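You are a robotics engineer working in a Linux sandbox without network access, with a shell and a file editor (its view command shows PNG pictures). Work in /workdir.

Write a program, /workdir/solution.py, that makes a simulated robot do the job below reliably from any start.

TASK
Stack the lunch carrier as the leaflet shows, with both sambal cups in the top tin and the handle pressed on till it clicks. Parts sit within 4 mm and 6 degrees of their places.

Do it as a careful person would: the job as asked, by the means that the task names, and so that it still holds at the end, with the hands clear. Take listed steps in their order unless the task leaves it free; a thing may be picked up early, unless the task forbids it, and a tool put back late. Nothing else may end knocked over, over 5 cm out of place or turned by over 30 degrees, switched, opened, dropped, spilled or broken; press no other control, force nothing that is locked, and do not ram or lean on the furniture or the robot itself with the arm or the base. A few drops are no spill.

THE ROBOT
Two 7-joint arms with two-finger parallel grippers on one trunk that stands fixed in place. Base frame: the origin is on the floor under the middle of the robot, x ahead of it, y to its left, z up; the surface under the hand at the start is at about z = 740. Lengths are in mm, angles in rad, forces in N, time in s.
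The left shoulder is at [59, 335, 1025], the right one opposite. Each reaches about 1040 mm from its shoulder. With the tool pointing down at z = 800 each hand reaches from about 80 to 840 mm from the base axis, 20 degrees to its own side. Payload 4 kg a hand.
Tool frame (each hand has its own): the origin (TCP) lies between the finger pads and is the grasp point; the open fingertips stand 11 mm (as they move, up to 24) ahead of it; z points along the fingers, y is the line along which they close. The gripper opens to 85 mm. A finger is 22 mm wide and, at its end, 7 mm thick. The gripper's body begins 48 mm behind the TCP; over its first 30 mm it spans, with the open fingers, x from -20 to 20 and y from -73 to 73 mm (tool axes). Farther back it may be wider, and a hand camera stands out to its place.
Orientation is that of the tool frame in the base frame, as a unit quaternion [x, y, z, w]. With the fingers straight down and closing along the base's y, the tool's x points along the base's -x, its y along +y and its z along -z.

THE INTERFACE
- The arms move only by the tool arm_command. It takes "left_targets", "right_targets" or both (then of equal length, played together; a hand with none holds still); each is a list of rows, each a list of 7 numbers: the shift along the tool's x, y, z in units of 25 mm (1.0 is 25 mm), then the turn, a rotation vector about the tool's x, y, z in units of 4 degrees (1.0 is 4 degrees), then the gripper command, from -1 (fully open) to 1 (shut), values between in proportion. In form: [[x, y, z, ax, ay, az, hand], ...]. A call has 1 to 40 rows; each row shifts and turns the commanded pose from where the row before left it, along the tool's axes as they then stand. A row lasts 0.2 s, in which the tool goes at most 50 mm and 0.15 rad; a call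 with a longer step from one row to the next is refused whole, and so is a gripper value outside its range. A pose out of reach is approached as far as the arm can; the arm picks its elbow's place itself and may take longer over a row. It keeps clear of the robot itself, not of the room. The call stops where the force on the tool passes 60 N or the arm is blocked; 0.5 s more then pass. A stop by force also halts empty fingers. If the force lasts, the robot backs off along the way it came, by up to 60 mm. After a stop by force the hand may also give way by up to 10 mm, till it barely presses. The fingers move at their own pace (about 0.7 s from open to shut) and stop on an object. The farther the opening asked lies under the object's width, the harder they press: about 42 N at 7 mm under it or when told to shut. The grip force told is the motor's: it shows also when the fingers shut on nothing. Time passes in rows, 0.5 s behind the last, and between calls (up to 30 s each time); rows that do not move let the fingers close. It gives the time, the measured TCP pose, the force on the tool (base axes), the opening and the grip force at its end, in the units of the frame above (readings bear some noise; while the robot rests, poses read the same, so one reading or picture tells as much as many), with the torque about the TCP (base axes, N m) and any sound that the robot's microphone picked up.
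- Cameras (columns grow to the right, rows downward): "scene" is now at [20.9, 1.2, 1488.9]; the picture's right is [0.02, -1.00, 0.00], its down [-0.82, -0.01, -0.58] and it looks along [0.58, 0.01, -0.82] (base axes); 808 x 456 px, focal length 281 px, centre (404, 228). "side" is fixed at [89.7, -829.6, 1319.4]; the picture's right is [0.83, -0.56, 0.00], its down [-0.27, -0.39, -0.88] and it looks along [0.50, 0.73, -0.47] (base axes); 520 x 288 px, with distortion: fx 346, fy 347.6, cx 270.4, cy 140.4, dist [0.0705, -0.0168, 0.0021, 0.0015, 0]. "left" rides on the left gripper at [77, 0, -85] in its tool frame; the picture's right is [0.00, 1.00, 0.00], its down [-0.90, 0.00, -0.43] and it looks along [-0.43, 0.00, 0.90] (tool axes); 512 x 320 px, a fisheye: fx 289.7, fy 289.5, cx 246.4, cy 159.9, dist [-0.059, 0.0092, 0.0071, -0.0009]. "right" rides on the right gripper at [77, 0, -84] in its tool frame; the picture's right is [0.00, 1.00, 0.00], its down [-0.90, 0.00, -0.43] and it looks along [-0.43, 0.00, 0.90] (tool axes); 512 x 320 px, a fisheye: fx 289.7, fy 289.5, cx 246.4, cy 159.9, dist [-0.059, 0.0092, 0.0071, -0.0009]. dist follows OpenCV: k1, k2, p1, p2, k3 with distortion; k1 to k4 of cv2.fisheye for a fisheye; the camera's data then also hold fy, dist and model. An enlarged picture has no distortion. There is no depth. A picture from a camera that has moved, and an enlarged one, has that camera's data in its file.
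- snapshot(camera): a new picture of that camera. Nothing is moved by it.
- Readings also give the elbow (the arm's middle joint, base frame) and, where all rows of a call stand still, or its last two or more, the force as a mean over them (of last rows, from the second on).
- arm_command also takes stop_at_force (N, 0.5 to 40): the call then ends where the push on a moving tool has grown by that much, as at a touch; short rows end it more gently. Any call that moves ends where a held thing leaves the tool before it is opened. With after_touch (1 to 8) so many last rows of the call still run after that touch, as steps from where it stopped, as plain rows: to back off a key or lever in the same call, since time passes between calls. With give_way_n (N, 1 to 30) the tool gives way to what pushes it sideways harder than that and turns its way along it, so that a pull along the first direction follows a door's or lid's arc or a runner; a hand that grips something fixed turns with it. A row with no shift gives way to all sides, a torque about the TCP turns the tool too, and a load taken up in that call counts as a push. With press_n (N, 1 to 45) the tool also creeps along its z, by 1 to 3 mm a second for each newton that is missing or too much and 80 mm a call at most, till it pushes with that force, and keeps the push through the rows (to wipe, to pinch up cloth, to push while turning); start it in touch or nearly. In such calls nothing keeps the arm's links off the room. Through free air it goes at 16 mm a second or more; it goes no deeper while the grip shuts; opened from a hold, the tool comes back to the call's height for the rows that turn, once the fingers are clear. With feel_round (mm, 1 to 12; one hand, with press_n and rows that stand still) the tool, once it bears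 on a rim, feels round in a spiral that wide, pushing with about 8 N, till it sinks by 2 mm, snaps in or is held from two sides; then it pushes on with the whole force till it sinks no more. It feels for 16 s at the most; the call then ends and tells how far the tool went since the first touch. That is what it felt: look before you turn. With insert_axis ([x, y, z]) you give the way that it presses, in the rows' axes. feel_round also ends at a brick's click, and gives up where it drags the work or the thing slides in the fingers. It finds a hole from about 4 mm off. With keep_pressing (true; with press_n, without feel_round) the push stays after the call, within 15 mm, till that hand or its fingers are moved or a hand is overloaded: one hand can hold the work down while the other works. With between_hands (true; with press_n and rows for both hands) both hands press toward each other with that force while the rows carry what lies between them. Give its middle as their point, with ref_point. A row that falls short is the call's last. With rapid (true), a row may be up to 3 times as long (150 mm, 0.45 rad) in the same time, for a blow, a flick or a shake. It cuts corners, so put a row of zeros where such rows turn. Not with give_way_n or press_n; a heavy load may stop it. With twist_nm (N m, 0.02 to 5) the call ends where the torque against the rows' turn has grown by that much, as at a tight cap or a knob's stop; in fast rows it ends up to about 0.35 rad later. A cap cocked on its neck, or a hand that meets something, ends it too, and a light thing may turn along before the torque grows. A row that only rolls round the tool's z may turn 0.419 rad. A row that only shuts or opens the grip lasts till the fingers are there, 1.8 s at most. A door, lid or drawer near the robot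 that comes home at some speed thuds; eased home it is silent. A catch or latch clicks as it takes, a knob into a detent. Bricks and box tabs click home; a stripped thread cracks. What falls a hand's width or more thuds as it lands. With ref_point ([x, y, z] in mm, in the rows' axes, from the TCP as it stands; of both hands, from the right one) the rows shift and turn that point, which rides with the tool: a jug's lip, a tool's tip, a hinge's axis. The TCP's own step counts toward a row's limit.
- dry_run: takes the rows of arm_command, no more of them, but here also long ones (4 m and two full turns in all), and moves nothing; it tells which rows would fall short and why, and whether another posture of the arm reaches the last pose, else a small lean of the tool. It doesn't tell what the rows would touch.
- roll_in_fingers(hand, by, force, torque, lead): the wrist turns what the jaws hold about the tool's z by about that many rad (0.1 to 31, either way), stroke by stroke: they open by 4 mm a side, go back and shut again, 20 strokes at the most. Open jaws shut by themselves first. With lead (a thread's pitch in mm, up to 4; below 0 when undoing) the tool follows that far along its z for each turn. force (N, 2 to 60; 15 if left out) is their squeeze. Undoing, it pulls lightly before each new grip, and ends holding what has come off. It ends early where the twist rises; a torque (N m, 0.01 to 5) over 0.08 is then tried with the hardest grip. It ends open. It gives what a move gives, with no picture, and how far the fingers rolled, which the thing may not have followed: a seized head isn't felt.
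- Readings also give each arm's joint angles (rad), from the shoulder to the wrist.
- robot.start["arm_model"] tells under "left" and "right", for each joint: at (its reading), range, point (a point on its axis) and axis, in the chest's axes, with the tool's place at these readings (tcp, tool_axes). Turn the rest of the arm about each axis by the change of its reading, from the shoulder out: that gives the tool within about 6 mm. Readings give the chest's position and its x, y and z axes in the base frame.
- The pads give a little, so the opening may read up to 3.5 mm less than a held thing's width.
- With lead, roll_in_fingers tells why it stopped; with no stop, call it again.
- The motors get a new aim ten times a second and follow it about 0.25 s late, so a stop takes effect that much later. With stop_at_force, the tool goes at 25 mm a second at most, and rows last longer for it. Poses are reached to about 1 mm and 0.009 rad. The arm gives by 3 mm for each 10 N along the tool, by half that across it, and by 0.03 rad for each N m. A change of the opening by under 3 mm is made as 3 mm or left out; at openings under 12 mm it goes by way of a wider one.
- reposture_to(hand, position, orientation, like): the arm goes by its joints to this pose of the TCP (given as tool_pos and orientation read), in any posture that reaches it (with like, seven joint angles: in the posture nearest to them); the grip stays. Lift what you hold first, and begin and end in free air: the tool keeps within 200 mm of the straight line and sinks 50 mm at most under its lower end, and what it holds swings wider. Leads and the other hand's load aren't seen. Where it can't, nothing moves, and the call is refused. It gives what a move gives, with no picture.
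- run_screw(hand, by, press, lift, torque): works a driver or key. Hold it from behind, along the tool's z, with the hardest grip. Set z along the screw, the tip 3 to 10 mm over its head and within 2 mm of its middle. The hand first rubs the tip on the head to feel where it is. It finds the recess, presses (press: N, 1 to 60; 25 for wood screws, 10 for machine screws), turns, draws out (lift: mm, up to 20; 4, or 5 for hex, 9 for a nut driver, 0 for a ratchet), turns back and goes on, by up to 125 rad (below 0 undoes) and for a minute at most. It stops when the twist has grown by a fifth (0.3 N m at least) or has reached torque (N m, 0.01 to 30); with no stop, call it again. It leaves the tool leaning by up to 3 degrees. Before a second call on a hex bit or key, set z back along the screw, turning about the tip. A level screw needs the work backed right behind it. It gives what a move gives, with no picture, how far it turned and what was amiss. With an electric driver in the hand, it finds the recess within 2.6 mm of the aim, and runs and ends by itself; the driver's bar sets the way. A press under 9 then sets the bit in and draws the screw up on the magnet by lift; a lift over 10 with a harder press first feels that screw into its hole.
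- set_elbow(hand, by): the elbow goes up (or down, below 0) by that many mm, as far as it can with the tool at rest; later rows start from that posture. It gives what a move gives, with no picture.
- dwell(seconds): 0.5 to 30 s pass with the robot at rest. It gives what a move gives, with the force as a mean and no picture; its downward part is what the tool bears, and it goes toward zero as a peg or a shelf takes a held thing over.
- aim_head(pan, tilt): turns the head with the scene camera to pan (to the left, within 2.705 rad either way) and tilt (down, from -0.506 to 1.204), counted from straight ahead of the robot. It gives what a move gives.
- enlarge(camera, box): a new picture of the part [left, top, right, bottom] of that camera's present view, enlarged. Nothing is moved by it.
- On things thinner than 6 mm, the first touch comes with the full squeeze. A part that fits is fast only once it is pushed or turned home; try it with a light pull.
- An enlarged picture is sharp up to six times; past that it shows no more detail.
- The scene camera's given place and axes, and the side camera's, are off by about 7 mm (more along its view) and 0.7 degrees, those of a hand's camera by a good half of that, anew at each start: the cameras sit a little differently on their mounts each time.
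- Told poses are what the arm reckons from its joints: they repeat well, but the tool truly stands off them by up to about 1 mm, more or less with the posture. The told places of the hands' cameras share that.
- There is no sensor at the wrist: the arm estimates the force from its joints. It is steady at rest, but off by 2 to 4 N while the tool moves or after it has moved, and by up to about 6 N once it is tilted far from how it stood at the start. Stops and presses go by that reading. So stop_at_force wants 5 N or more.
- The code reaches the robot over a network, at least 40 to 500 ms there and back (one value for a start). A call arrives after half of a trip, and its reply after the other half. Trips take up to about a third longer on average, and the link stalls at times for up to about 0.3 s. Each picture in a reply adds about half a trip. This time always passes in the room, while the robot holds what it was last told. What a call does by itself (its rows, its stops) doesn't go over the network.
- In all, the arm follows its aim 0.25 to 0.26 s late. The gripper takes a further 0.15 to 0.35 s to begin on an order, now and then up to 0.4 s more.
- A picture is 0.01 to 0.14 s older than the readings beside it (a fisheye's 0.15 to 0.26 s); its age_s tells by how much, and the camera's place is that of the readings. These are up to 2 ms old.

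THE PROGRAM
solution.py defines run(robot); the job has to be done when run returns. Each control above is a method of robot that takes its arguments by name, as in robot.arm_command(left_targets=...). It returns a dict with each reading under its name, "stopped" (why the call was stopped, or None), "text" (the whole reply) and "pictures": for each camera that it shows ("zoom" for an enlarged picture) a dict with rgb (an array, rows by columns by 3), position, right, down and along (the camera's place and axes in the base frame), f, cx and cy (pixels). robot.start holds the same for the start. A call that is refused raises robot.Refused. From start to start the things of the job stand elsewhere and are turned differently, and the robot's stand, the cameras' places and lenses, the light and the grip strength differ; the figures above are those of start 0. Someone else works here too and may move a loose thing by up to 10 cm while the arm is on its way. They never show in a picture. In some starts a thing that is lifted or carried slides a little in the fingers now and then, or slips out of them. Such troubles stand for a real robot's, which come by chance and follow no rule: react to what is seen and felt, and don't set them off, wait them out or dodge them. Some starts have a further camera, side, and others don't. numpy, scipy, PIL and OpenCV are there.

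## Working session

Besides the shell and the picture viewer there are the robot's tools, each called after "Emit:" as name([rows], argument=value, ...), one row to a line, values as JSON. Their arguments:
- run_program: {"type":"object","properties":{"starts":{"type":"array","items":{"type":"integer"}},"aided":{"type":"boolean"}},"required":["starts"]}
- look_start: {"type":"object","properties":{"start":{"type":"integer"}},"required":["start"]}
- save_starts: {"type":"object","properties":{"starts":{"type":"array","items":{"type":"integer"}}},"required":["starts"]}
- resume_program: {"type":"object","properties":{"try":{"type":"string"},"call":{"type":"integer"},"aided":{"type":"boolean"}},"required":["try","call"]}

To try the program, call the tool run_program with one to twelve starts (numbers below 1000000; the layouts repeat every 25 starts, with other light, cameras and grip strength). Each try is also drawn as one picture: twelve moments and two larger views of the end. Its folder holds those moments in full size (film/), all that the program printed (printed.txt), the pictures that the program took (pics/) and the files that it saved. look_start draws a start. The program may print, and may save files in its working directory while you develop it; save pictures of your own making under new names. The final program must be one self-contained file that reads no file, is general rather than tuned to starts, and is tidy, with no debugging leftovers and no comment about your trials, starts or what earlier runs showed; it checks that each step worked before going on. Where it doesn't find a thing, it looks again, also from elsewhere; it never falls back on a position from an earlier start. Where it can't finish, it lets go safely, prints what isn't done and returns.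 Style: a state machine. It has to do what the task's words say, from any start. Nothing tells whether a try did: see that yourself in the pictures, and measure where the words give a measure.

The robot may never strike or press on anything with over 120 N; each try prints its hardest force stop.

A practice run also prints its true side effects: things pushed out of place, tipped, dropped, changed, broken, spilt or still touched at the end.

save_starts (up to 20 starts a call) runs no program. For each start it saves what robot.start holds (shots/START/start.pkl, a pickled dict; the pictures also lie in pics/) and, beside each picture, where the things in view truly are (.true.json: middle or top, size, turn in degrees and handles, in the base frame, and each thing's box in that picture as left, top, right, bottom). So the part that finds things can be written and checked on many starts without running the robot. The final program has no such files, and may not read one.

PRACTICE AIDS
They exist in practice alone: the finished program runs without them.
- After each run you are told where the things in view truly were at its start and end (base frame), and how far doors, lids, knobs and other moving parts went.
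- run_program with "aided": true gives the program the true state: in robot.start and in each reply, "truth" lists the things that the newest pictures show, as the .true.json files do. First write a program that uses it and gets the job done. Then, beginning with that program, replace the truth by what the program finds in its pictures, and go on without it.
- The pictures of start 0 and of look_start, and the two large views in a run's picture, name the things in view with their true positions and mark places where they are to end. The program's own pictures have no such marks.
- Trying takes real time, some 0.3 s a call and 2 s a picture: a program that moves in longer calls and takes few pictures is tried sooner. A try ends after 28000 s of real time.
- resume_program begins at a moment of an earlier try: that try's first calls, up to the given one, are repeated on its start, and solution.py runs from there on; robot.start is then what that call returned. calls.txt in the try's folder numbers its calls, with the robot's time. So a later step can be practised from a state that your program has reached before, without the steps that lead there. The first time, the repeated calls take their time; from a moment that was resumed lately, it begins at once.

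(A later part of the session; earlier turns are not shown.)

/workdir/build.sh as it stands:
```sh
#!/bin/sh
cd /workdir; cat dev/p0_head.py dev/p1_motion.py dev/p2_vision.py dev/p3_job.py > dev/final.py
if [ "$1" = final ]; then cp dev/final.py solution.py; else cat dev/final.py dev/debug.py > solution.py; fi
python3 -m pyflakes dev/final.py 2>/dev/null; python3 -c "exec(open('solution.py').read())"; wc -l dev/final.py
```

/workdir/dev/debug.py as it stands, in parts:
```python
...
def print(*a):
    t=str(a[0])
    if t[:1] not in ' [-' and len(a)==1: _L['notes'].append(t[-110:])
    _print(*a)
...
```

```bash
cd /workdir; cat dev/tf.py dev/t13.py; ./build.sh; (time python3 dev/t13.py) 2>&1 | tail -40
```

```text
exec(open('dev/tv.py').read())
def test(views,truth,tag):
    out=tag; t0=time.time()
    for n in TINS+('cup 1','lid','frame','handle'):
        Ts=[T for k,T in map(truth_pose,truth) if k==n.split()[0]]
        if not Ts: continue
        R=sorted([r for v in views for r in find(v,n,resting(n,0,0)[2,3])],key=lambda r:-r[0])
        good=[];bad=[]
        for q,P in R:
            T=min(Ts,key=lambda T:np.linalg.norm(T[:2,3]-P[:2,3])); d=np.linalg.norm(T[:2,3]-P[:2,3])
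            a=0 if n in('cup 1','lid') else wrap(heading_of(P)-heading_of(T),360 if n=='handle' else 180)
            (good if d<35 and (n!='handle' or abs(a)<30) else bad).append((q,d,a))
        out+=f" |{n[:2]} "+(f"{good[0][0]:.2f}"+(f"({good[0][2]:.0f})" if abs(good[0][2])>3 else '') if good else 'MISS')+(f" x{bad[0][0]:.2f}" if bad else '')
    print(out,f'{time.time()-t0:.0f}s',flush=True)
for s in range(25,31):
    L=[r for tag,r,last in pickle.load(open(f'runs/008_start{s}/log.pkl','rb')) if tag=='half']
    test([View(r['pictures']['zoom']) for r in L],L[0]['truth']+[t for t in L[1]['truth'] if t not in L[0]['truth']],str(s))
exec(open('dev/tr.py').read())
def test(v,tag):
    Ts=[T for k,T in map(truth_pose,v.truth) if k=='handle' and v.shows(v.project(T[:3,3]))]
    t0=time.time(); o=''
    for i,P in enumerate(hints(v,'handle',748.)):
        f=fit([v],'handle',P,(6,0,6,0,6,0),count=300); off=discord(v,'handle',f.pose)
        good=Ts and np.linalg.norm(f.pose[:2,3]-Ts[0][:2,3])<55
        if good and f.support>0.6 or f.support>0.52 and off<0.45: o+=f" | {i} {'OK' if good else 'x'} {f.support:.2f} c{off:.2f}"+(f" {wrap(heading_of(f.pose)-heading_of(Ts[0])):.0f}" if good else '')
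    print(tag,len(Ts),o,f'{time.time()-t0:.0f}s',flush=True)
R=Run('runs/011_start21')
for n in [n for n in R.z if 393<n<408]: test(R.view(n),f'sweep{n}')
for d in (0,10,19,21):
    R=Run(f'runs/011_start{d}')
    zs=[n for n in R.z if R.calls[n-1][1]['camera']=='scene']
    for n in zs[:4]: test(R.view(n,n>20),f'{d}#{n}')
for s in range(25,31):
    for r in [r for tag,r,last in pickle.load(open(f'runs/008_start{s}/log.pkl','rb')) if tag=='half']:
        v=View(r['pictures']['zoom']); v.truth=r['truth']; test(v,s)
1730 dev/final.py
sweep395 1  | 0 OK 0.88 c0.07 179 2s
sweep397 1  | 0 OK 0.84 c0.07 180 3s
sweep400 1  | 0 OK 0.93 c0.09 180 | 12 OK 0.52 c0.17 -1 3s
sweep402 1  | 0 OK 0.92 c0.10 180 | 15 x 0.54 c0.27 3s
sweep405 0  2s
sweep407 0  2s
0#5 1  | 0 OK 0.84 c0.14 0 3s
0#6 0  | 4 x 0.56 c0.38 3s
0#24 1  | 0 OK 0.95 c0.16 0 3s
0#25 0  3s
10#5 1  | 0 OK 0.90 c0.23 1 3s
10#6 0  3s
10#24 1  | 0 OK 0.94 c0.21 1 | 3 OK 0.54 c0.29 -8 | 9 OK 0.56 c0.31 1 3s
10#25 0  3s
19#5 1  | 0 OK 0.88 c0.20 -0 3s
19#6 0  3s
19#24 1  | 0 OK 0.89 c0.22 -1 3s
19#25 0  3s
21#5 1  | 0 OK 0.94 c0.15 -0 3s
21#6 0  | 11 x 0.56 c0.40 3s
21#24 1  | 0 OK 0.96 c0.14 0 3s
21#25 0  3s
25 1  | 0 OK 0.84 c0.18 1 3s
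25 0  3s
26 1  | 0 OK 0.86 c0.17 -1 3s
26 0  | 3 x 0.53 c0.31 3s
27 1  | 0 OK 0.86 c0.09 -2 3s
27 0  3s
28 1  | 0 OK 0.92 c0.09 -0 | 9 OK 0.56 c0.33 -13 3s
28 0  3s
29 1  | 0 OK 0.85 c0.17 0 | 13 x 0.58 c0.45 3s
29 0  | 0 x 0.54 c0.41 3s
30 1  | 0 OK 0.93 c0.16 0 3s
30 0  3s

real	1m37.904s
user	1m33.484s
sys	0m3.872s
```

Emit:
run_program(starts=[1,2,4,5,6,8], aided=true)

```text
start 1: the program ran to its end; ended at 708 s after 295 calls; force stops 0; side effects: none; picture: runs/013_start1/film.png
truly, at the start (base frame, mm): lunch carrier frame middle [671.0, -35.0, 863.0], turned -84.0 degrees; green lunch tin middle [759.0, -250.0, 763.0], turned -78.0 degrees; yellow lunch tin middle [589.0, 431.0, 763.0], turned -70.0 degrees; blue lunch tin middle [561.0, -223.0, 763.0], turned -74.0 degrees; pink lunch tin middle [735.0, 136.0, 763.0], turned -169.0 degrees; cream lunch tin middle [555.0, 150.0, 763.0], turned -96.0 degrees; sambal cup middle [868.0, -415.0, 753.0], turned 118.0 degrees; sambal cup middle [733.0, -569.0, 753.0], turned -16.0 degrees; lunch carrier lid middle [551.0, -413.0, 756.0], turned -54.0 degrees; lunch carrier handle middle [791.0, 295.0, 749.0], turned 20.0 degrees
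truly, at the end (base frame, mm): lunch carrier frame middle [636.0, -37.0, 863.0], turned -85.0 degrees; green lunch tin middle [634.0, -36.0, 767.0], turned -85.0 degrees; yellow lunch tin middle [635.0, -37.0, 809.0], turned -85.0 degrees; blue lunch tin middle [635.0, -38.0, 851.0], turned -85.0 degrees; pink lunch tin middle [636.0, -38.0, 893.0], turned -85.0 degrees; cream lunch tin middle [635.0, -37.0, 935.0], turned -84.0 degrees; sambal cup middle [638.0, -66.0, 932.0], turned -101.0 degrees; sambal cup middle [632.0, -7.0, 932.0], turned 79.0 degrees; lunch carrier lid middle [635.0, -38.0, 968.0], turned -3.0 degrees; lunch carrier handle middle [636.0, -37.0, 1003.0], turned 95.0 degrees
s #281] handle seat
      off [ 0.4 -0.7  1.3  0.3 -0.1  0.3] F [-0.4  1.2  0. ] w 16.0
[668s #282] handle press
      heard snap
      off [ 1.1 -0.6  0.3  0.2 -0.3  0.4] F [ 0.8  0.2 -6.2] w 16.0
[690s #290] handle release
[695s #292] handle inspect
      fit#293 handle s3 sup 0.86 d [-0.1 -0.3 -0.2 -0.4 -0.4 -0.8] err [ 1.2  0.4 -0.2] -0.2
[695s #293] None finish
The lunch carrier is stacked and its handle has clicked.
-------------------------------------------------------------------------------------------------------------------------------------------------------------------------------------------------------------------------------------------------------------------------------------------------------------------------------------------------------------------------------------------------------------------------------------------------------------------------------------------------------------------------------------------------------------------------------------------------------------------------------------------------------------------------------------------------------------------------------------------------------------------------------------------------------------------------------------------------------------------------------------------------------------------------------------------------------------------------------------------------------------------------------------------------------------------------------------------------------------------------------------------------------------------------------------------------------------------------------------------------------------------------------------------------------------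-------------------------------------------------------------------------------------------------------------------------------------------------------------------------------------------------------------------------------------------------------------------------------------------------------------------------------------------------------------------------------------------------------------------------------------------------------------------------------------------------------------------------------------------------------------------------------------------------------------------------------------------------------------------------------------------------------------------------------------------------------------------
t 708 calls 295
The lunch carrier is stacked and its handle has clicked.

start 2: the program ran to its end; ended at 1130 s after 430 calls; force stops 0; side effects: none; picture: runs/013_start2/film.png
truly, at the start (base frame, mm): lunch carrier frame middle [595.0, 136.0, 863.0], turned 94.0 degrees; green lunch tin middle [481.0, -122.0, 763.0], turned -29.0 degrees; yellow lunch tin middle [405.0, 488.0, 763.0], turned 80.0 degrees; blue lunch tin middle [398.0, 51.0, 763.0], turned 6.0 degrees; pink lunch tin middle [595.0, 346.0, 763.0], turned 29.0 degrees; cream lunch tin middle [382.0, 277.0, 763.0], turned 37.0 degrees; sambal cup middle [600.0, -281.0, 753.0], turned 97.0 degrees; sambal cup middle [615.0, -376.0, 753.0], turned 2.0 degrees; lunch carrier lid middle [361.0, -321.0, 756.0], turned -72.0 degrees; lunch carrier handle middle [553.0, 561.0, 749.0], turned -70.0 degrees
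truly, at the end (base frame, mm): lunch carrier frame middle [595.0, 136.0, 863.0], turned 97.0 degrees; green lunch tin middle [595.0, 136.0, 767.0], turned -82.0 degrees; yellow lunch tin middle [594.0, 136.0, 809.0], turned 97.0 degrees; blue lunch tin middle [594.0, 136.0, 851.0], turned 97.0 degrees; pink lunch tin middle [595.0, 135.0, 893.0], turned 97.0 degrees; cream lunch tin middle [594.0, 136.0, 935.0], turned -83.0 degrees; sambal cup middle [592.0, 166.0, 932.0], turned 151.0 degrees; sambal cup middle [-164.0, 140.0, 66.0], turned 44.0 degrees; lunch carrier lid middle [361.0, -321.0, 756.0], turned -72.0 degrees; lunch carrier handle middle [553.0, 561.0, 749.0], turned -70.0 degrees
sweep: it is not to be seen on the table
[1124s #429] cup 2 give_up
[1124s #429] cup 2 finish
Not done: cup 2, lid, handle
------------------------------------------------------------------------------------------------------------------------------------------------------------------------------------------------------------------------------------------------------------------------------------------------------------------------------------------------------------------------------------------------------------------------------------------------------------------------------------------------------------------------------------------------------------------------------------------------------------------------------------------------------------------------------------------------------------------------------------------------------------------------------------------------------------------------------------------------------------------------------------------------------------------------------------------------------------------------------------------------------------------------------------------------------------------------------------------------------------------------------------------------------------------------------------------------------------------------------------------------------------------------------------------------------------------------------------------------------------------------------------------------------------------------------------------------------------------------------------------------------------------------------------------------------------------------------------------------------------------------------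--------------------------------------------------------------------------------------------------------------------------------------------------------------------------------------------------------------------------------------------------------------------------------------------------------------------------------------------------------------------------------------------------------------------------------------------------
t 1130 calls 430
cup 2, sweep: it is not to be seen on the table
cup 2, inspect: it is not seen in the carrier
cup 2, sweep: it is not to be seen on the table
cup 2, inspect: it is not seen in the carrier
cup 2, sweep: it is not to be seen on the table
cup 2, inspect: it is not seen in the carrier
cup 2, sweep: it is not to be seen on the table
Not done: cup 2, lid, handle

start 4: the program ran to its end; ended at 794 s after 325 calls; force stops 0; side effects: none; picture: runs/013_start4/film.png
truly, at the start (base frame, mm): lunch carrier frame middle [564.0, 27.0, 863.0], turned 8.0 degrees; green lunch tin middle [691.0, -199.0, 763.0], turned -97.0 degrees; yellow lunch tin middle [603.0, 481.0, 763.0], turned 172.0 degrees; blue lunch tin middle [514.0, -238.0, 763.0], turned -131.0 degrees; pink lunch tin middle [704.0, 208.0, 763.0], turned 154.0 degrees; cream lunch tin middle [483.0, 231.0, 763.0], turned -120.0 degrees; sambal cup middle [723.0, -384.0, 753.0], turned -94.0 degrees; sambal cup middle [731.0, -507.0, 753.0], turned -33.0 degrees; lunch carrier lid middle [537.0, -429.0, 756.0], turned -85.0 degrees; lunch carrier handle middle [787.0, 421.0, 749.0], turned 138.0 degrees
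truly, at the end (base frame, mm): lunch carrier frame middle [563.0, 30.0, 863.0], turned 2.0 degrees; green lunch tin middle [563.0, 30.0, 767.0], turned 3.0 degrees; yellow lunch tin middle [565.0, 30.0, 809.0], turned -178.0 degrees; blue lunch tin middle [565.0, 30.0, 851.0], turned -178.0 degrees; pink lunch tin middle [563.0, 29.0, 893.0], turned 3.0 degrees; cream lunch tin middle [564.0, 29.0, 935.0], turned -177.0 degrees; sambal cup middle [594.0, 30.0, 932.0], turned -91.0 degrees; sambal cup middle [535.0, 28.0, 932.0], turned -30.0 degrees; lunch carrier lid middle [563.0, 28.0, 968.0], turned -39.0 degrees; lunch carrier handle middle [563.0, 30.0, 1003.0], turned 2.0 degrees
andle release
[788s #323] handle inspect
      fit#324 handle s3 sup 0.78 d [-0.7 -1.9  0.2 -0.3 -0.  -1.2] err [ 0.2 -2.6  0.2] 0.4
[788s #324] None finish
The lunch carrier is stacked and its handle has clicked.
---------------------------------------------------------------------------------------------------------------------------------------------------------------------------------------------------------------------------------------------------------------------------------------------------------------------------------------------------------------------------------------------------------------------------------------------------------------------------------------------------------------------------------------------------------------------------------------------------------------------------------------------------------------------------------------------------------------------------------------------------------------------------------------------------------------------------------------------------------------------------------------------------------------------------------------------------------------------------------------------------------------------------------------------------------------------------------------------------------------------------------------------------------------------------------------------------------------------------------------------------------------------------------------------------------------------------------------------------------------------------------------------------------------------------------------------------------------------------------------------------------------------------------------------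-----------------------------------------------------------------------------------------------------------------------------------------------------------------------------------------------------------------------------------------------------------------------------------------------------------------------------------------------------------------------------------------------------------------------------------------------------------------------------------------------------------------------------------
t 794 calls 325
arm was stopped in row 7 (left hand): the held thing left the tool; the commanded pose is now the measured one
pink, inspect: it sits 4.4 mm and 1 degrees off its place
pink, seat: it sticks 30 mm over its place
The lunch carrier is stacked and its handle has clicked.

start 5: the program ran to its end; ended at 583 s after 266 calls; force stops 0; side effects: none; picture: runs/013_start5/film.png
truly, at the start (base frame, mm): lunch carrier frame middle [611.0, 47.0, 863.0], turned 169.0 degrees; green lunch tin middle [607.0, -116.0, 763.0], turned -11.0 degrees; yellow lunch tin middle [390.0, 354.0, 763.0], turned 123.0 degrees; blue lunch tin middle [382.0, -106.0, 763.0], turned -143.0 degrees; pink lunch tin middle [606.0, 237.0, 763.0], turned -9.0 degrees; cream lunch tin middle [384.0, 156.0, 763.0], turned -101.0 degrees; sambal cup middle [590.0, -249.0, 753.0], turned -62.0 degrees; sambal cup middle [700.0, -268.0, 753.0], turned -13.0 degrees; lunch carrier lid middle [389.0, -321.0, 756.0], turned -12.0 degrees; lunch carrier handle middle [698.0, 410.0, 749.0], turned -125.0 degrees
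truly, at the end (base frame, mm): lunch carrier frame middle [612.0, 49.0, 863.0], turned 169.0 degrees; green lunch tin middle [612.0, 50.0, 767.0], turned -11.0 degrees; yellow lunch tin middle [612.0, 49.0, 809.0], turned 169.0 degrees; blue lunch tin middle [612.0, 49.0, 851.0], turned 169.0 degrees; pink lunch tin middle [611.0, 49.0, 893.0], turned -11.0 degrees; cream lunch tin middle [612.0, 49.0, 935.0], turned 169.0 degrees; sambal cup middle [639.0, 44.0, 932.0], turned -27.0 degrees; sambal cup middle [582.0, 55.0, 932.0], turned 21.0 degrees; lunch carrier lid middle [611.0, 49.0, 968.0], turned 7.0 degrees; lunch carrier handle middle [612.0, 49.0, 1003.0], turned -11.0 degrees
1s #257] handle seat
      off [-0.3 -0.6  2.  -0.1  0.1 -0.2] F [ 0.4 -0.7  1.3] w 15.9
[564s #258] handle press
      heard snap
      off [-0.1 -0.9  0.8 -0.2  0.  -0.2] F [ 1.6 -2.9 -1.5] w 15.9
[574s #262] handle release
[578s #264] handle inspect
      fit#265 handle s3 sup 0.79 d [ 0.4 -1.2  0.9  0.   0.2 -1. ] err [-0.7 -0.4  0.9] 0.5
[578s #265] None finish
The lunch carrier is stacked and its handle has clicked.
-----------------------------------------------------------------------------------------------------------------------------------------------------------------------------------------------------------------------------------------------------------------------------------------------------------------------------------------------------------------------------------------------------------------------------------------------------------------------------------------------------------------------------------------------------------------------------------------------------------------------------------------------------------------------------------------------------------------------------------------------------------------------------------------------------------------------------------------------------------------------------------------------------------------------------------------------------------------------------------------------------------------------------------------------------------------------------------------------------------------------------------------------------------------------------------------------------------------------------------------------------------------------------------------------------------------------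---------------------------------------------------------------------------------------------------------------------------------------------------------------------------------------------------------------------------------------------------------------------------------------------------------------------------------------------------------------------------------------------------------------------------------------------------------------------------------------------------------------------------------------------------------------------------------------------------------------------------------------------------------------------------------------------------------------------------------------------------------
t 583 calls 266
The lunch carrier is stacked and its handle has clicked.

start 6: the program ran to its end; ended at 666 s after 311 calls; force stops 0; side effects: none; picture: runs/013_start6/film.png
truly, at the start (base frame, mm): lunch carrier frame middle [695.0, 20.0, 863.0], turned 2.0 degrees; green lunch tin middle [675.0, -176.0, 763.0], turned 49.0 degrees; yellow lunch tin middle [485.0, 438.0, 763.0], turned 16.0 degrees; blue lunch tin middle [467.0, -218.0, 763.0], turned -164.0 degrees; pink lunch tin middle [668.0, 239.0, 763.0], turned -93.0 degrees; cream lunch tin middle [493.0, 49.0, 763.0], turned -62.0 degrees; sambal cup middle [741.0, -353.0, 753.0], turned -67.0 degrees; sambal cup middle [622.0, -407.0, 753.0], turned 76.0 degrees; lunch carrier lid middle [477.0, -463.0, 756.0], turned -159.0 degrees; lunch carrier handle middle [726.0, 421.0, 749.0], turned -90.0 degrees
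truly, at the end (base frame, mm): lunch carrier frame middle [695.0, 20.0, 863.0], turned 2.0 degrees; green lunch tin middle [696.0, 19.0, 767.0], turned 2.0 degrees; yellow lunch tin middle [695.0, 20.0, 809.0], turned -178.0 degrees; blue lunch tin middle [695.0, 20.0, 851.0], turned -178.0 degrees; pink lunch tin middle [696.0, 20.0, 893.0], turned -177.0 degrees; cream lunch tin middle [696.0, 20.0, 935.0], turned -177.0 degrees; sambal cup middle [727.0, 22.0, 932.0], turned -63.0 degrees; sambal cup middle [668.0, 18.0, 932.0], turned 83.0 degrees; lunch carrier lid middle [695.0, 18.0, 968.0], turned -67.0 degrees; lunch carrier handle middle [695.0, 20.0, 1003.0], turned 1.0 degrees
-0.5] F [-1.1 -0.8  2.4] w 15.6
[657s #307] handle release
[661s #309] handle inspect
      fit#310 handle s3 sup 0.84 d [ 0.5  0.2  0.4  0.   0.  -1.7] err [-0.5 -1.4  0.4] 1.3
[661s #310] None finish
The lunch carrier is stacked and its handle has clicked.
----------------------------------------------------------------------------------------------------------------------------------------------------------------------------------------------------------------------------------------------------------------------------------------------------------------------------------------------------------------------------------------------------------------------------------------------------------------------------------------------------------------------------------------------------------------------------------------------------------------------------------------------------------------------------------------------------------------------------------------------------------------------------------------------------------------------------------------------------------------------------------------------------------------------------------------------------------------------------------------------------------------------------------------------------------------------------------------------------------------------------------------------------------------------------------------------------------------------------------------------------------------------------------------------------------------------------------------------------------------------------------------------------------------------------------------------------------------------------------------------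----------------------------------------------------------------------------------------------------------------------------------------------------------------------------------------------------------------------------------------------------------------------------------------------------------------------------------------------------------------------------------------------------------------------------------------------------------------------------------------------------------------------------------------------------------------------------------
t 666 calls 311
green, align: the carrier is not where it was last seen
rm was stopped in row 12 (left hand): the held thing left the tool; the commanded pose is now the measured one
The lunch carrier is stacked and its handle has clicked.

start 8: the program ran to its end; ended at 603 s after 277 calls; force stops 0; side effects: none; picture: runs/013_start8/film.png
truly, at the start (base frame, mm): lunch carrier frame middle [605.0, 53.0, 863.0], turned -119.0 degrees; green lunch tin middle [664.0, -147.0, 763.0], turned -98.0 degrees; yellow lunch tin middle [546.0, 553.0, 763.0], turned 87.0 degrees; blue lunch tin middle [498.0, -139.0, 763.0], turned -77.0 degrees; pink lunch tin middle [650.0, 279.0, 763.0], turned 73.0 degrees; cream lunch tin middle [471.0, 345.0, 763.0], turned -81.0 degrees; sambal cup middle [726.0, -470.0, 753.0], turned -42.0 degrees; sambal cup middle [760.0, -332.0, 753.0], turned 18.0 degrees; lunch carrier lid middle [507.0, -370.0, 756.0], turned 97.0 degrees; lunch carrier handle middle [755.0, 483.0, 749.0], turned -72.0 degrees
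truly, at the end (base frame, mm): lunch carrier frame middle [602.0, 54.0, 863.0], turned -118.0 degrees; green lunch tin middle [602.0, 55.0, 767.0], turned -119.0 degrees; yellow lunch tin middle [601.0, 54.0, 809.0], turned 61.0 degrees; blue lunch tin middle [601.0, 54.0, 851.0], turned -118.0 degrees; pink lunch tin middle [603.0, 55.0, 893.0], turned 62.0 degrees; cream lunch tin middle [603.0, 55.0, 935.0], turned -119.0 degrees; sambal cup middle [590.0, 29.0, 932.0], turned -25.0 degrees; sambal cup middle [618.0, 81.0, 932.0], turned 35.0 degrees; lunch carrier lid middle [602.0, 55.0, 968.0], turned -20.0 degrees; lunch carrier handle middle [602.0, 54.0, 1003.0], turned 61.0 degrees; lunch carrier leaflet middle [927.0, 153.0, 873.0], turned -83.0 degrees
4] w 16.0
[576s #266] handle press
      heard snap
      off [-0.5 -1.3  0.8  0.2 -0.2  0.2] F [ 1.7 -0.9 -5.2] w 16.0
[598s #274] handle release
[602s #276] handle inspect
      fit#277 handle s3 sup 0.86 d [-0.8 -1.5  0.2 -0.4  0.3 -0.5] err [ 2.3 -1.3  0.2] -0.3
[602s #277] None finish
end, finish: no way up for the left arm
The lunch carrier is stacked and its handle has clicked.
--------------------------------------------------------------------------------------------------------------------------------------------------------------------------------------------------------------------------------------------------------------------------------------------------------------------------------------------------------------------------------------------------------------------------------------------------------------------------------------------------------------------------------------------------------------------------------------------------------------------------------------------------------------------------------------------------------------------------------------------------------------------------------------------------------------------------------------------------------------------------------------------------------------------------------------------------------------------------------------------------------------------------------------------------------------------------------------------------------------------------------------------------------------------------------------------------------------------------------------------------------------------------------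------------------------------------------------------------------------------------------------------------------------------------------------------------------------------------------------------------------------------------------------------------------------------------------------------------------------------------------------------------------------------------------------------------------------------------------------------------------------------------------------------------------------------------------------------------------------------------------------------------------------------------------------------------------------------------------------------------------------------------------------------------------------------------------------
t 0 calls 277
end, finish: no way up for the left arm
The lunch carrier is stacked and its handle has clicked.
```

```bash
cd /workdir; grep -n "cup 2" runs/013_start2/printed.txt | head -20; awk '/cup 2 choose/{f=1} f{print; n++} n>45{exit}' runs/013_start2/printed.txt | cut -c1-220
```

```text
172:[403s #185] cup 2 survey
174:[408s #188] cup 2 choose
176:[408s #188] cup 2 look
179:[423s #192] cup 2 take
181:[430s #197] cup 2 carry
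182:[435s #198] cup 2 set_down
184:[442s #203] cup 2 survey
186:[452s #207] cup 2 choose
188:[452s #207] cup 2 look
191:cup 2, look: it is not where it was last seen
192:[466s #211] cup 2 recover
193:[466s #211] cup 2 survey
195:[472s #214] cup 2 choose
197:[472s #214] cup 2 look
200:[487s #218] cup 2 take
202:[494s #223] cup 2 carry
205:cup 2, carry: the left arm was stopped in row 15 (left hand): the held thing left the tool; the commanded pose is now the measured one
206:[498s #224] cup 2 recover
208:[501s #226] cup 2 survey
210:[507s #229] cup 2 inspect
[408s #188] cup 2 choose
      plan right relay 0.1 lean 0.0 end [470.   0. 767.   0.]
[408s #188] cup 2 look
      fit#190 cup s14 sup 1.00 d [-1.7  0.7 -0.4  0.   0.   0. ] err [0.  0.5 0.1] -0.0
      fit#192 cup s4 sup 0.99 d [ 0.1  0.1 -0.2  0.   0.   0. ] err [0.1 0.6 0.3] -0.0
[423s #192] cup 2 take
      fit#197 cup s2.0 sup 0.86 d [-1.1  0.4 -1.5 -0.   1.  -0.3] err [-0.2  0.2 -1.5] -0.0
[430s #197] cup 2 carry
[435s #198] cup 2 set_down
      fit#199 cup s2.0 sup 0.94 d [ 0.4  0.   0.   0.  -0.4  0. ] err [ 0.1  0.3 -1.4] -0.0
[442s #203] cup 2 survey
      seen 4 of 4 missing set()
[452s #207] cup 2 choose
      plan left  0.2 lean 0.0 end [598.6 107.5 946.   97.6]
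[452s #207] cup 2 look
      fit#209 cup s14 sup 1.00 d [-0.5 -0.3 -0.8  0.   0.   0. ] err [ 0.7 -0.1 -0.3] -0.0
      fit#211 cup s4 sup 0.05 d [ 0.4 -6.3  2.1  0.   0.   0. ] err [-25.8  37.6   2.6] -0.0
cup 2, look: it is not where it was last seen
[466s #211] cup 2 recover
[466s #211] cup 2 survey
      seen 4 of 4 missing set()
[472s #214] cup 2 choose
      plan left  0.2 lean 0.0 end [598.6 107.5 946.   97.6]
[472s #214] cup 2 look
      fit#216 cup s14 sup 0.99 d [-0.8 -0.5 -1.1  0.   0.   0. ] err [ 0.6 -0.2 -0.6] -0.0
      fit#218 cup s4 sup 0.99 d [ 0.2 -0.5 -1.   0.   0.   0. ] err [ 0.8 -0.7 -0.5] -0.0
[487s #218] cup 2 take
      fit#223 cup s2.0 sup 0.93 d [-0.2 -1.5 -0.9 -0.  -0.1 -0.2] err [ 0.6 -1.  -0.3] 0.0
[494s #223] cup 2 carry
      heard thud
      STOPPED stopped in row 15 (left hand): the held thing left the tool; the commanded pose is now the measured one
cup 2, carry: the left arm was stopped in row 15 (left hand): the held thing left the tool; the commanded pose is now the measured one
[498s #224] cup 2 recover
      heard thud
[501s #226] cup 2 survey
      seen 3 of 3 missing set()
[507s #229] cup 2 inspect
      fit#231 tin s5 sup 0.92 d [-0.2  0.4 -0.3  0.3  0.   0. ] err [ 0.5 -0.  -0.3] 0.9
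      fit#231 frame s3 sup 0.84 d [ 0.2 -1.7 -1.   1.4  0.   0. ] err [ 1.3  0.6 -0.5] 2.3
      fit#231 cup s3 sup 0.16 d [-0.5  3.9  4.4 -0.  -1.   0.2] err [  2.6 -59.8   4.9] -0.0
      fit#231 cup s10 sup 0.31 d [ 1.  13.4 -2.5  0.1 -2.   7.5] err [ -7.  -59.6  -2. ] -0.0
cup 2, inspect: it is not seen in the carrier
[518s #231] cup 2 sweep
      seen 1 of 3 missing {'handle'}
      seen 1 of 3 missing {'lid'}
      seen 0 of 3 missing {'lid', 'handle'}
```

View /workdir/runs/013_start2/film.png

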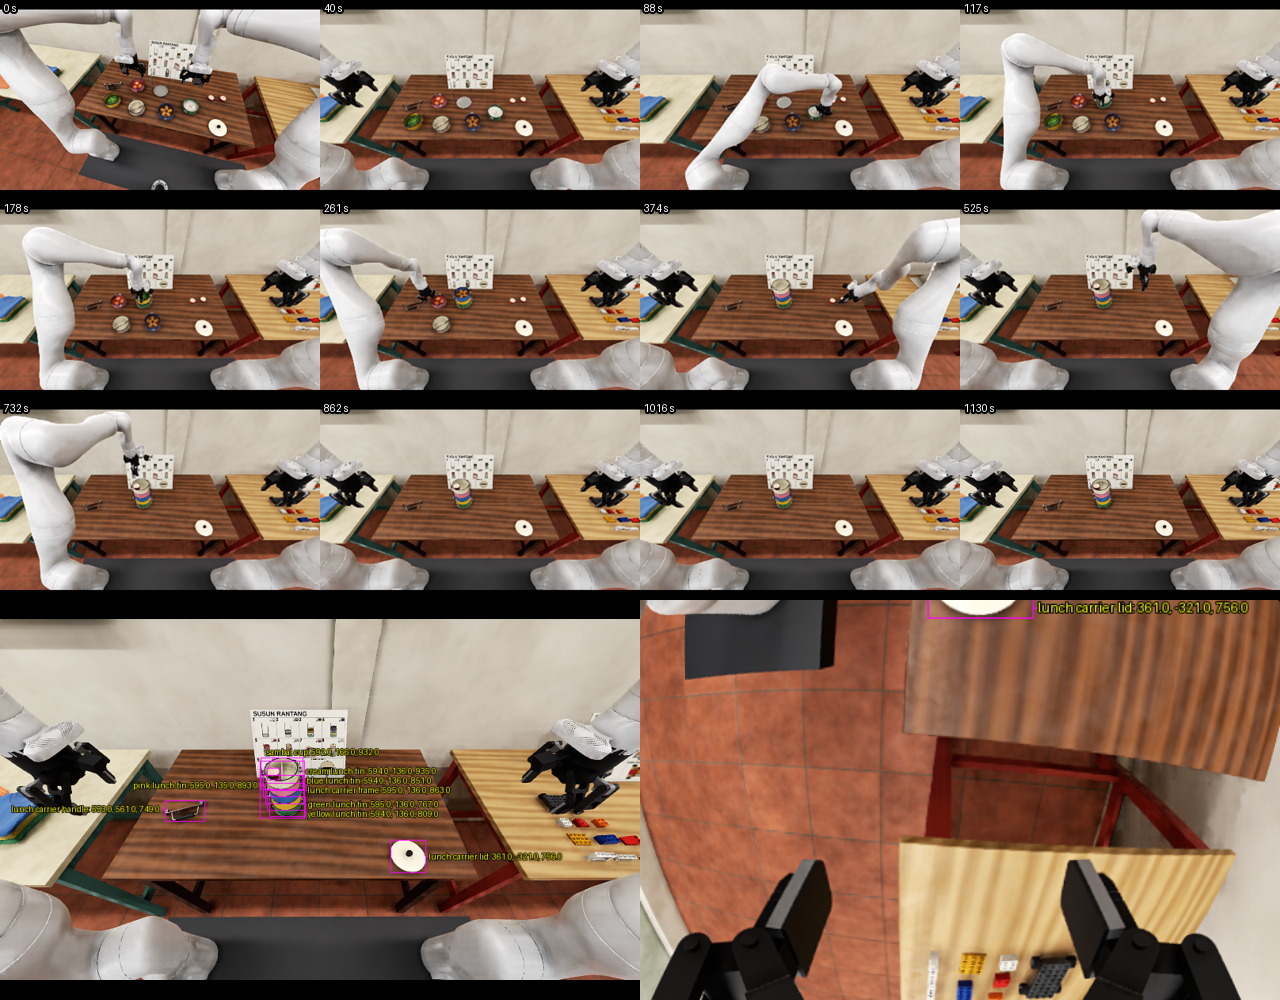

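```bash
cd /workdir; cat > dev/calls.py <<'E'
import sys,pickle,numpy as np
np.set_printoptions(suppress=True,precision=1,linewidth=200)
d,a,b=sys.argv[1],int(sys.argv[2]),int(sys.argv[3])
st,C=pickle.load(open(f'runs/{d}/calls.pkl','rb'))
for i in range(a,min(b,len(C))+1):
    c,ar,r=C[i-1]
    s='left' if 'left_targets' in ar or ar.get('hand')=='left' else 'right' if 'right_targets' in ar or ar.get('hand')=='right' else None
    o=f"{i} {c} t{r.get('time',0):.1f}"
    if s:
        rows=ar.get(s+'_targets',[])
        o+=f" {s} n{len(rows)} pos {np.array(r[s+'_tool_pos'])} F {np.array(r[s+'_contact_force'])} w {r[s+'_grip_width']} gf {r[s+'_grip_force']} {ar.get('stop_at_force','')} {r.get('heard') or ''} {(r.get('stopped') or '')[:70]}"
    if len(sys.argv)>4: o+=' '+str([(t['centre'],t.get('tilt')) for t in r.get('truth',[]) if sys.argv[4] in t['name']])
    print(o)
E
python3 dev/calls.py 013_start2 216 230 cup; echo; for r in runs/01[123]_*; do grep -B3 -H "left the tool" $r/printed.txt | grep -E "carry$|STOPPED" | cut -c1-130; done
```

```text
216 enlarge t0.0 [([592.0, 166.0, 932.0], 0), ([497.0, -45.0, 753.0], 0)]
217 arm_command t487.1 left n7 pos [497.7 -44.9 808.7] F [-0.4 -1.9  1.4] w 70.0 gf 0.0    [([592.0, 166.0, 932.0], 0), ([497.0, -45.0, 753.0], 0)]
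218 enlarge t0.0 [([592.0, 166.0, 932.0], 0), ([497.0, -45.0, 753.0], 0)]
219 arm_command t488.3 left n2 pos [497.5 -46.1 807.8] F [-1.  -2.1  0.4] w 70.0 gf 0.0    [([592.0, 166.0, 932.0], 0), ([497.0, -45.0, 753.0], 0)]
220 arm_command t490.9 left n10 pos [498.2 -45.4 776.1] F [-1.3 -0.8  1.7] w 70.0 gf 0.0 7   [([592.0, 166.0, 932.0], 0), ([497.0, -45.0, 753.0], 0)]
221 arm_command t492.3 left n1 pos [498.1 -45.3 776.2] F [-1.4 -0.9  2.3] w 42.3 gf 7.1    [([592.0, 166.0, 932.0], 0), ([498.0, -46.0, 753.0], 0)]
222 arm_command t494.4 left n7 pos [498.  -46.4 796.3] F [-0.6 -1.3  0.1] w 42.3 gf 7.1    [([592.0, 166.0, 932.0], 0), ([498.0, -47.0, 773.0], 0)]
223 enlarge t0.0 [([592.0, 166.0, 932.0], 0), ([498.0, -47.0, 773.0], 0)]
224 arm_command t498.0 left n24 pos [ 518.7  -12.5 1036.6] F [-0.3 -1.8  1.6] w 40.0 gf 0.0  thud stopped in row 15 (left hand): the held thing left the tool; the comma [([592.0, 166.0, 932.0], 0), ([319.0, 85.0, 766.0], 80)]
225 arm_command t499.2 left n1 pos [ 518.9  -12.1 1036.5] F [-0.3 -1.4  1.9] w 50.1 gf 0.0  thud  [([592.0, 166.0, 932.0], 0), ([15.0, 210.0, 66.0], 80)]
226 arm_command t501.2 left n7 pos [ 518.8  -12.4 1068.4] F [ 0.1 -1.  -0.5] w 50.1 gf 0.0    [([592.0, 166.0, 932.0], 0), ([-158.0, 149.0, 67.0], 83)]
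227 arm_command t507.0 left n26 pos [ 339.8  500.  1120.2] F [-0.2 -1.2  1. ] w 50.1 gf 0.2    [([592.0, 166.0, 932.0], 0), ([-164.0, 140.0, 66.0], 83)]
228 enlarge t0.0 [([592.0, 166.0, 932.0], 0), ([-164.0, 140.0, 66.0], 83)]
229 enlarge t0.0 [([592.0, 166.0, 932.0], 0), ([-164.0, 140.0, 66.0], 83)]
230 arm_command t517.6 left n16 pos [ 591.6  163.8 1058.3] F [0.2 0.  1.5] w 84.8 gf 0.0    [([592.0, 166.0, 932.0], 0), ([-164.0, 140.0, 66.0], 83)]

runs/011_start19/printed.txt-[541s #267] lid carry
runs/011_start19/printed.txt:      STOPPED stopped in row 6 (left hand): the held thing left the tool; the commanded pose is now t
runs/011_start19/printed.txt-[649s #318] handle carry
runs/011_start19/printed.txt:      STOPPED stopped in row 6 (left hand): the held thing left the tool; the commanded pose is now t
runs/011_start19/printed.txt-[716s #352] handle carry
runs/011_start19/printed.txt:      STOPPED stopped in row 5 (left hand): the held thing left the tool; the commanded pose is now t
runs/011_start21/printed.txt-[815s #385] handle carry
runs/011_start21/printed.txt:      STOPPED stopped in row 8 (right hand): the held thing left the tool; the commanded pose is now 
runs/012_start11/printed.txt:      STOPPED stopped in row 6 (left hand): the held thing left the tool; the commanded pose is now t
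runs/013_start2/printed.txt-[494s #223] cup 2 carry
runs/013_start2/printed.txt:      STOPPED stopped in row 15 (left hand): the held thing left the tool; the commanded pose is now t
runs/013_start4/printed.txt:      STOPPED stopped in row 7 (left hand): the held thing left the tool; the commanded pose is now th
runs/013_start6/printed.txt-[596s #274] handle carry
runs/013_start6/printed.txt:      STOPPED stopped in row 12 (left hand): the held thing left the tool; the commanded pose is now t
```

```bash
cd /workdir; cat > dev/slips.py <<'E'
import sys,pickle,glob,numpy as np
np.set_printoptions(suppress=True,precision=1,linewidth=200)
for d in sorted(glob.glob('runs/*_start*')):
    try: st,C=pickle.load(open(f'{d}/calls.pkl','rb'))
    except Exception: continue
    for i,(c,ar,r) in enumerate(C):
        if 'left the tool' in (r.get('stopped') or ''):
            s='left' if 'left_targets' in ar else 'right'
            p=[x[2] for x in C[:i] if s+'_tool_pos' in x[2]][-1]
            print(d,i+1,r['stopped'][11:18],'from',np.array(p[s+'_tool_pos']),'to',np.array(r[s+'_tool_pos']),'w',p[s+'_grip_width'],r[s+'_grip_width'],'gf',p[s+'_grip_force'],'dt',round(r['time']-p['time'],1),r.get('heard'))
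E
python3 dev/slips.py; cat dev/sec.py; python3 dev/sec.py 013_start4 'pink' | cut -c1-200
```

```text
runs/010_start21 180 row 4 ( from [416.2 248.4 811.4] to [416.5 247.8 886.7] w 4.1 0.0 gf 30.8 dt 2.0 None
runs/010_start21 317 row 17  from [650.8  59.1 801.4] to [ 455.2  337.5 1023.2] w 42.3 39.6 gf 6.8 dt 4.7 thud
runs/011_start19 268 row 6 ( from [ 479.  -204.6  798.5] to [ 478.8 -203.9  911.1] w 21.6 0.0 gf 38.8 dt 1.9 None
runs/011_start19 319 row 6 ( from [856.6 499.  787.3] to [792.7 420.4 802.4] w 16.0 0.0 gf 38.7 dt 2.0 None
runs/011_start19 353 row 5 ( from [471.1  -0.2 784.1] to [470.4   1.  878.5] w 15.7 0.0 gf 39.2 dt 1.6 None
runs/011_start21 386 row 8 ( from [649.1 -78.7 783.6] to [650.1 -78.  954.9] w 15.6 0.0 gf 33.0 dt 2.8 thud
runs/012_start11 257 row 6 ( from [822.4 405.3 766.8] to [821.9 405.6 785.6] w 15.7 0.0 gf 42.0 dt 1.4 None
runs/013_start2 224 row 15  from [498.  -46.4 796.3] to [ 518.7  -12.5 1036.6] w 42.3 40.0 gf 7.1 dt 3.6 thud
runs/013_start4 121 row 7 ( from [677.1 156.5 792.3] to [677.6 156.1 812.3] w 4.0 0.0 gf 30.9 dt 2.3 None
runs/013_start6 275 row 12  from [700.7 421.6 785.3] to [524.2 312.7 953.8] w 15.6 0.0 gf 40.6 dt 3.3 thud
import sys,re
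# sec.py RUN regex : print sections whose header matches
on=False
for l in open(f'runs/{sys.argv[1]}/printed.txt'):
    if l.startswith('---'): break
    if l.startswith('['): on=bool(re.search(sys.argv[2],l))
    if on: print(re.sub(' +',' ',l.rstrip())[:150])
[283s #110] pink survey
 seen 7 of 7 missing set()
[288s #113] pink choose
 plan left 0.4 lean 0.0 end [ 565.6 28.2 916. -174.1]
[288s #113] pink look
 fit#115 tin s14 sup 0.90 d [-0.9 0. -0.2 -0.2 0. 0. ] err [ 0.5 -0.7 -0.2] 0.2
 fit#117 tin s4 sup 0.88 d [-0. -0.5 -0.7 0.1 0. 0. ] err [ 0.7 -0.3 -0.7] 0.3
[304s #117] pink take
 STOPPED stopped in row 7 (left hand): the held thing left the tool; the commanded pose is now the measured one
pink, take: the left arm was stopped in row 7 (left hand): the held thing left the tool; the commanded pose is now the measured one
[312s #121] pink recover
[316s #123] pink survey
 seen 7 of 7 missing set()
[321s #126] pink choose
 plan left 0.3 lean 0.0 end [ 565.6 28.2 916. -174.1]
[321s #126] pink look
 fit#128 tin s14 sup 0.88 d [-0.7 -0.3 -0.1 -0.1 0. 0. ] err [ 0. -0.6 -0.1] -0.0
 fit#130 tin s4 sup 0.86 d [-0.2 -0.1 -0.8 0. 0. 0. ] err [ 0.3 -0.6 -0.8] 0.0
[336s #130] pink take
 fit#135 tin s2 sup 0.94 d [ 0.5 -0.6 -1.3 -1.3 -0.5 -0.5] err [ 0.4 -0.6 -0.7] -0.4
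[345s #135] pink carry
[354s #136] pink align
 fit#138 tin s2 sup 0.96 d [-1.1 1.1 -0.4 0.1 0.1 0.1] err [ 0.6 -1.3 -0.8] -0.7
 fit#138 tin s4 sup 0.86 d [-0.5 0.2 0.1 0. 0. 0. ] err [ 0.6 -0.8 0.1] -0.5
 fit#138 frame s3 sup 0.99 d [ 0.1 -3.7 0. 0. 0. 0. ] err [ 0.6 -2.4 0.5] -2.1
 off [ -0.4 -0.1 129.3 -0.1 -0.4 0.2] F [ 3. 0. -2.] w 4.0
[357s #140] pink thread
 fit#144 tin s2 sup 0.96 d [-0. -0. -0.6 0.1 -0.1 0.3] err [ 0.6 -1.3 -2. ] -0.8
 off [-0. -0.1 80.6 0.2 -0.2 0.2] F [ 1.3 1.2 -2.1] w 4.0
[365s #144] pink seat
 off [-0.1 0.2 -0.4 -0.2 -0. 0.1] F [2.3 3.2 0.9] w 4.0
[374s #147] pink release
[378s #149] pink inspect
 fit#151 tin s5 sup 0.91 d [ 0.3 0.2 -1. 0.7 0. 0. ] err [ 0.8 -1.2 -1. ] -0.4
 fit#151 frame s3 sup 0.70 d [-2. 3.7 1.7 -2.3 0. 0. ] err [-2.6 1.3 2.2] -1.7
 fit#151 tin s3 sup 0.93 d [ 2.3 -3.7 -0.6 2.3 1.2 0.5] err [ 1. -1.2 -0.6] -0.5
pink, inspect: it sits 4.4 mm and 1 degrees off its place
[381s #151] pink recover
[381s #151] pink survey
 seen 5 of 7 missing {'pink'}
[386s #154] pink choose
 plan left 0.1 lean 0.0 end [563.4 28.3 916. 4.3]
[386s #154] pink look
 fit#156 tin s14 sup 0.94 d [-1.2 0.4 0.6 -0.2 -1.2 -1.4] err [-0.2 -1. 0. ] -0.7
 fit#158 tin s4 sup 0.94 d [-0.5 0.4 -0.4 0.3 -0.5 0.8] err [-0.7 -0.6 -0.4] -0.3
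[402s #158] pink take
 fit#163 tin s2 sup 0.96 d [-0.1 0.6 -0.8 -0. 0. 0.6] err [-0.4 -0.5 -0.5] -0.4
[411s #163] pink carry
[414s #164] pink align
 fit#166 tin s2 sup 0.97 d [ 0.2 -0.5 -0.1 -0.1 0.3 0. ] err [ 0.1 -0.5 -0.6] -0.1
 fit#166 tin s4 sup 0.79 d [ 2.5 -1.4 -0.9 0. 0. 0. ] err [-0.5 -1. -0.9] -1.2
 fit#166 frame s3 sup 0.93 d [-0.7 1.9 0. 0. 0. 0. ] err [-0.8 2. 0.5] -1.7
 off [ -0. -0.1 129.1 0.1 -0.1 -0.1] F [ 1.4 0.1 -3.2] w 4.0
[417s #167] pink thread
 fit#171 tin s2 sup 0.99 d [ 0.2 0.4 0.5 0.4 -0.1 -0.2] err [-0.3 -0.4 -0.2] -0.1
 off [ 0.3 -0.7 81.3 0.3 0.2 -0.3] F [ 1.6 -2.7 0. ] w 3.6
[424s #171] pink seat
pink, seat: it sticks 30 mm over its place
[430s #173] pink recover
[430s #173] pink survey
 seen 6 of 6 missing set()
[437s #176] pink measure
 fit#178 tin s5 sup 0.90 d [ 1.1 1.9 -0.7 -1.6 0. 0. ] err [-0.5 0.2 -0.7] -0.4
 fit#178 frame s3 sup 0.79 d [-1.3 -2.3 -1.1 1.7 0. 0. ] err [ 0.9 -0.1 -0.6] -0.3
 scene [-0.61 -1.81 0.33 0.4 -0.1 0.43]
[449s #178] pink choose
 plan left 0.0 lean -1.0 end [563.9 28.9 916. 2.7]
[449s #178] pink carry
[459s #180] pink align
 fit#182 tin s2 sup 0.84 d [ 0.2 0.4 -0.6 -3.4 0.9 -0.6] err [-0.1 0.4 1.8] -0.0
 fit#182 tin s4 sup 0.98 d [ 0. 0.3 -2.2 -3.6 -0.2 0.1] err [-0.2 0.2 0.1] -0.2
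 fit#182 tin s4 sup 0.91 d [-0.2 -1.2 -0.4 0. 0. 0. ] err [-0.6 -1. -0.4] -0.4
 fit#182 frame s3 sup 0.86 d [-0.6 0.9 0. 0. 0. 0. ] err [ 0.1 -0.4 0.5] -0.3
 off [ -0.1 -0. 129.3 0.1 0.2 0.2] F [ 0.6 0.4 -2.4] w 3.2
[464s #184] pink thread
 fit#188 tin s2 sup 0.98 d [ 0. -0. 0.5 0. -0.3 0.2] err [-0.2 -0.4 -0.6] -0.3
 off [-0.3 0.1 79.8 -0. 0.3 0.3] F [ 1.4 -0.4 -1.7] w 3.2
[471s #188] pink seat
 off [ 0. -0.1 -0.7 -0. -0.2 0.2] F [ 1.1 -0.2 2.4] w 3.2
[483s #193] pink release
[488s #195] pink inspect
 fit#197 tin s5 sup 0.97 d [ 0.5 -0.8 0.2 -0.2 0. 0. ] err [ 0.6 -1.2 0.2] -0.5
 fit#197 frame s3 sup 0.74 d [-0.4 0.5 0.2 -0.2 0. 0. ] err [ 0.2 -0.7 0.7] -0.7
 fit#197 tin s3 sup 0.96 d [ 0.4 -0.5 0.2 0.2 0.1 -0.1] err [ 0.6 -1.2 0.2] -0.6
```

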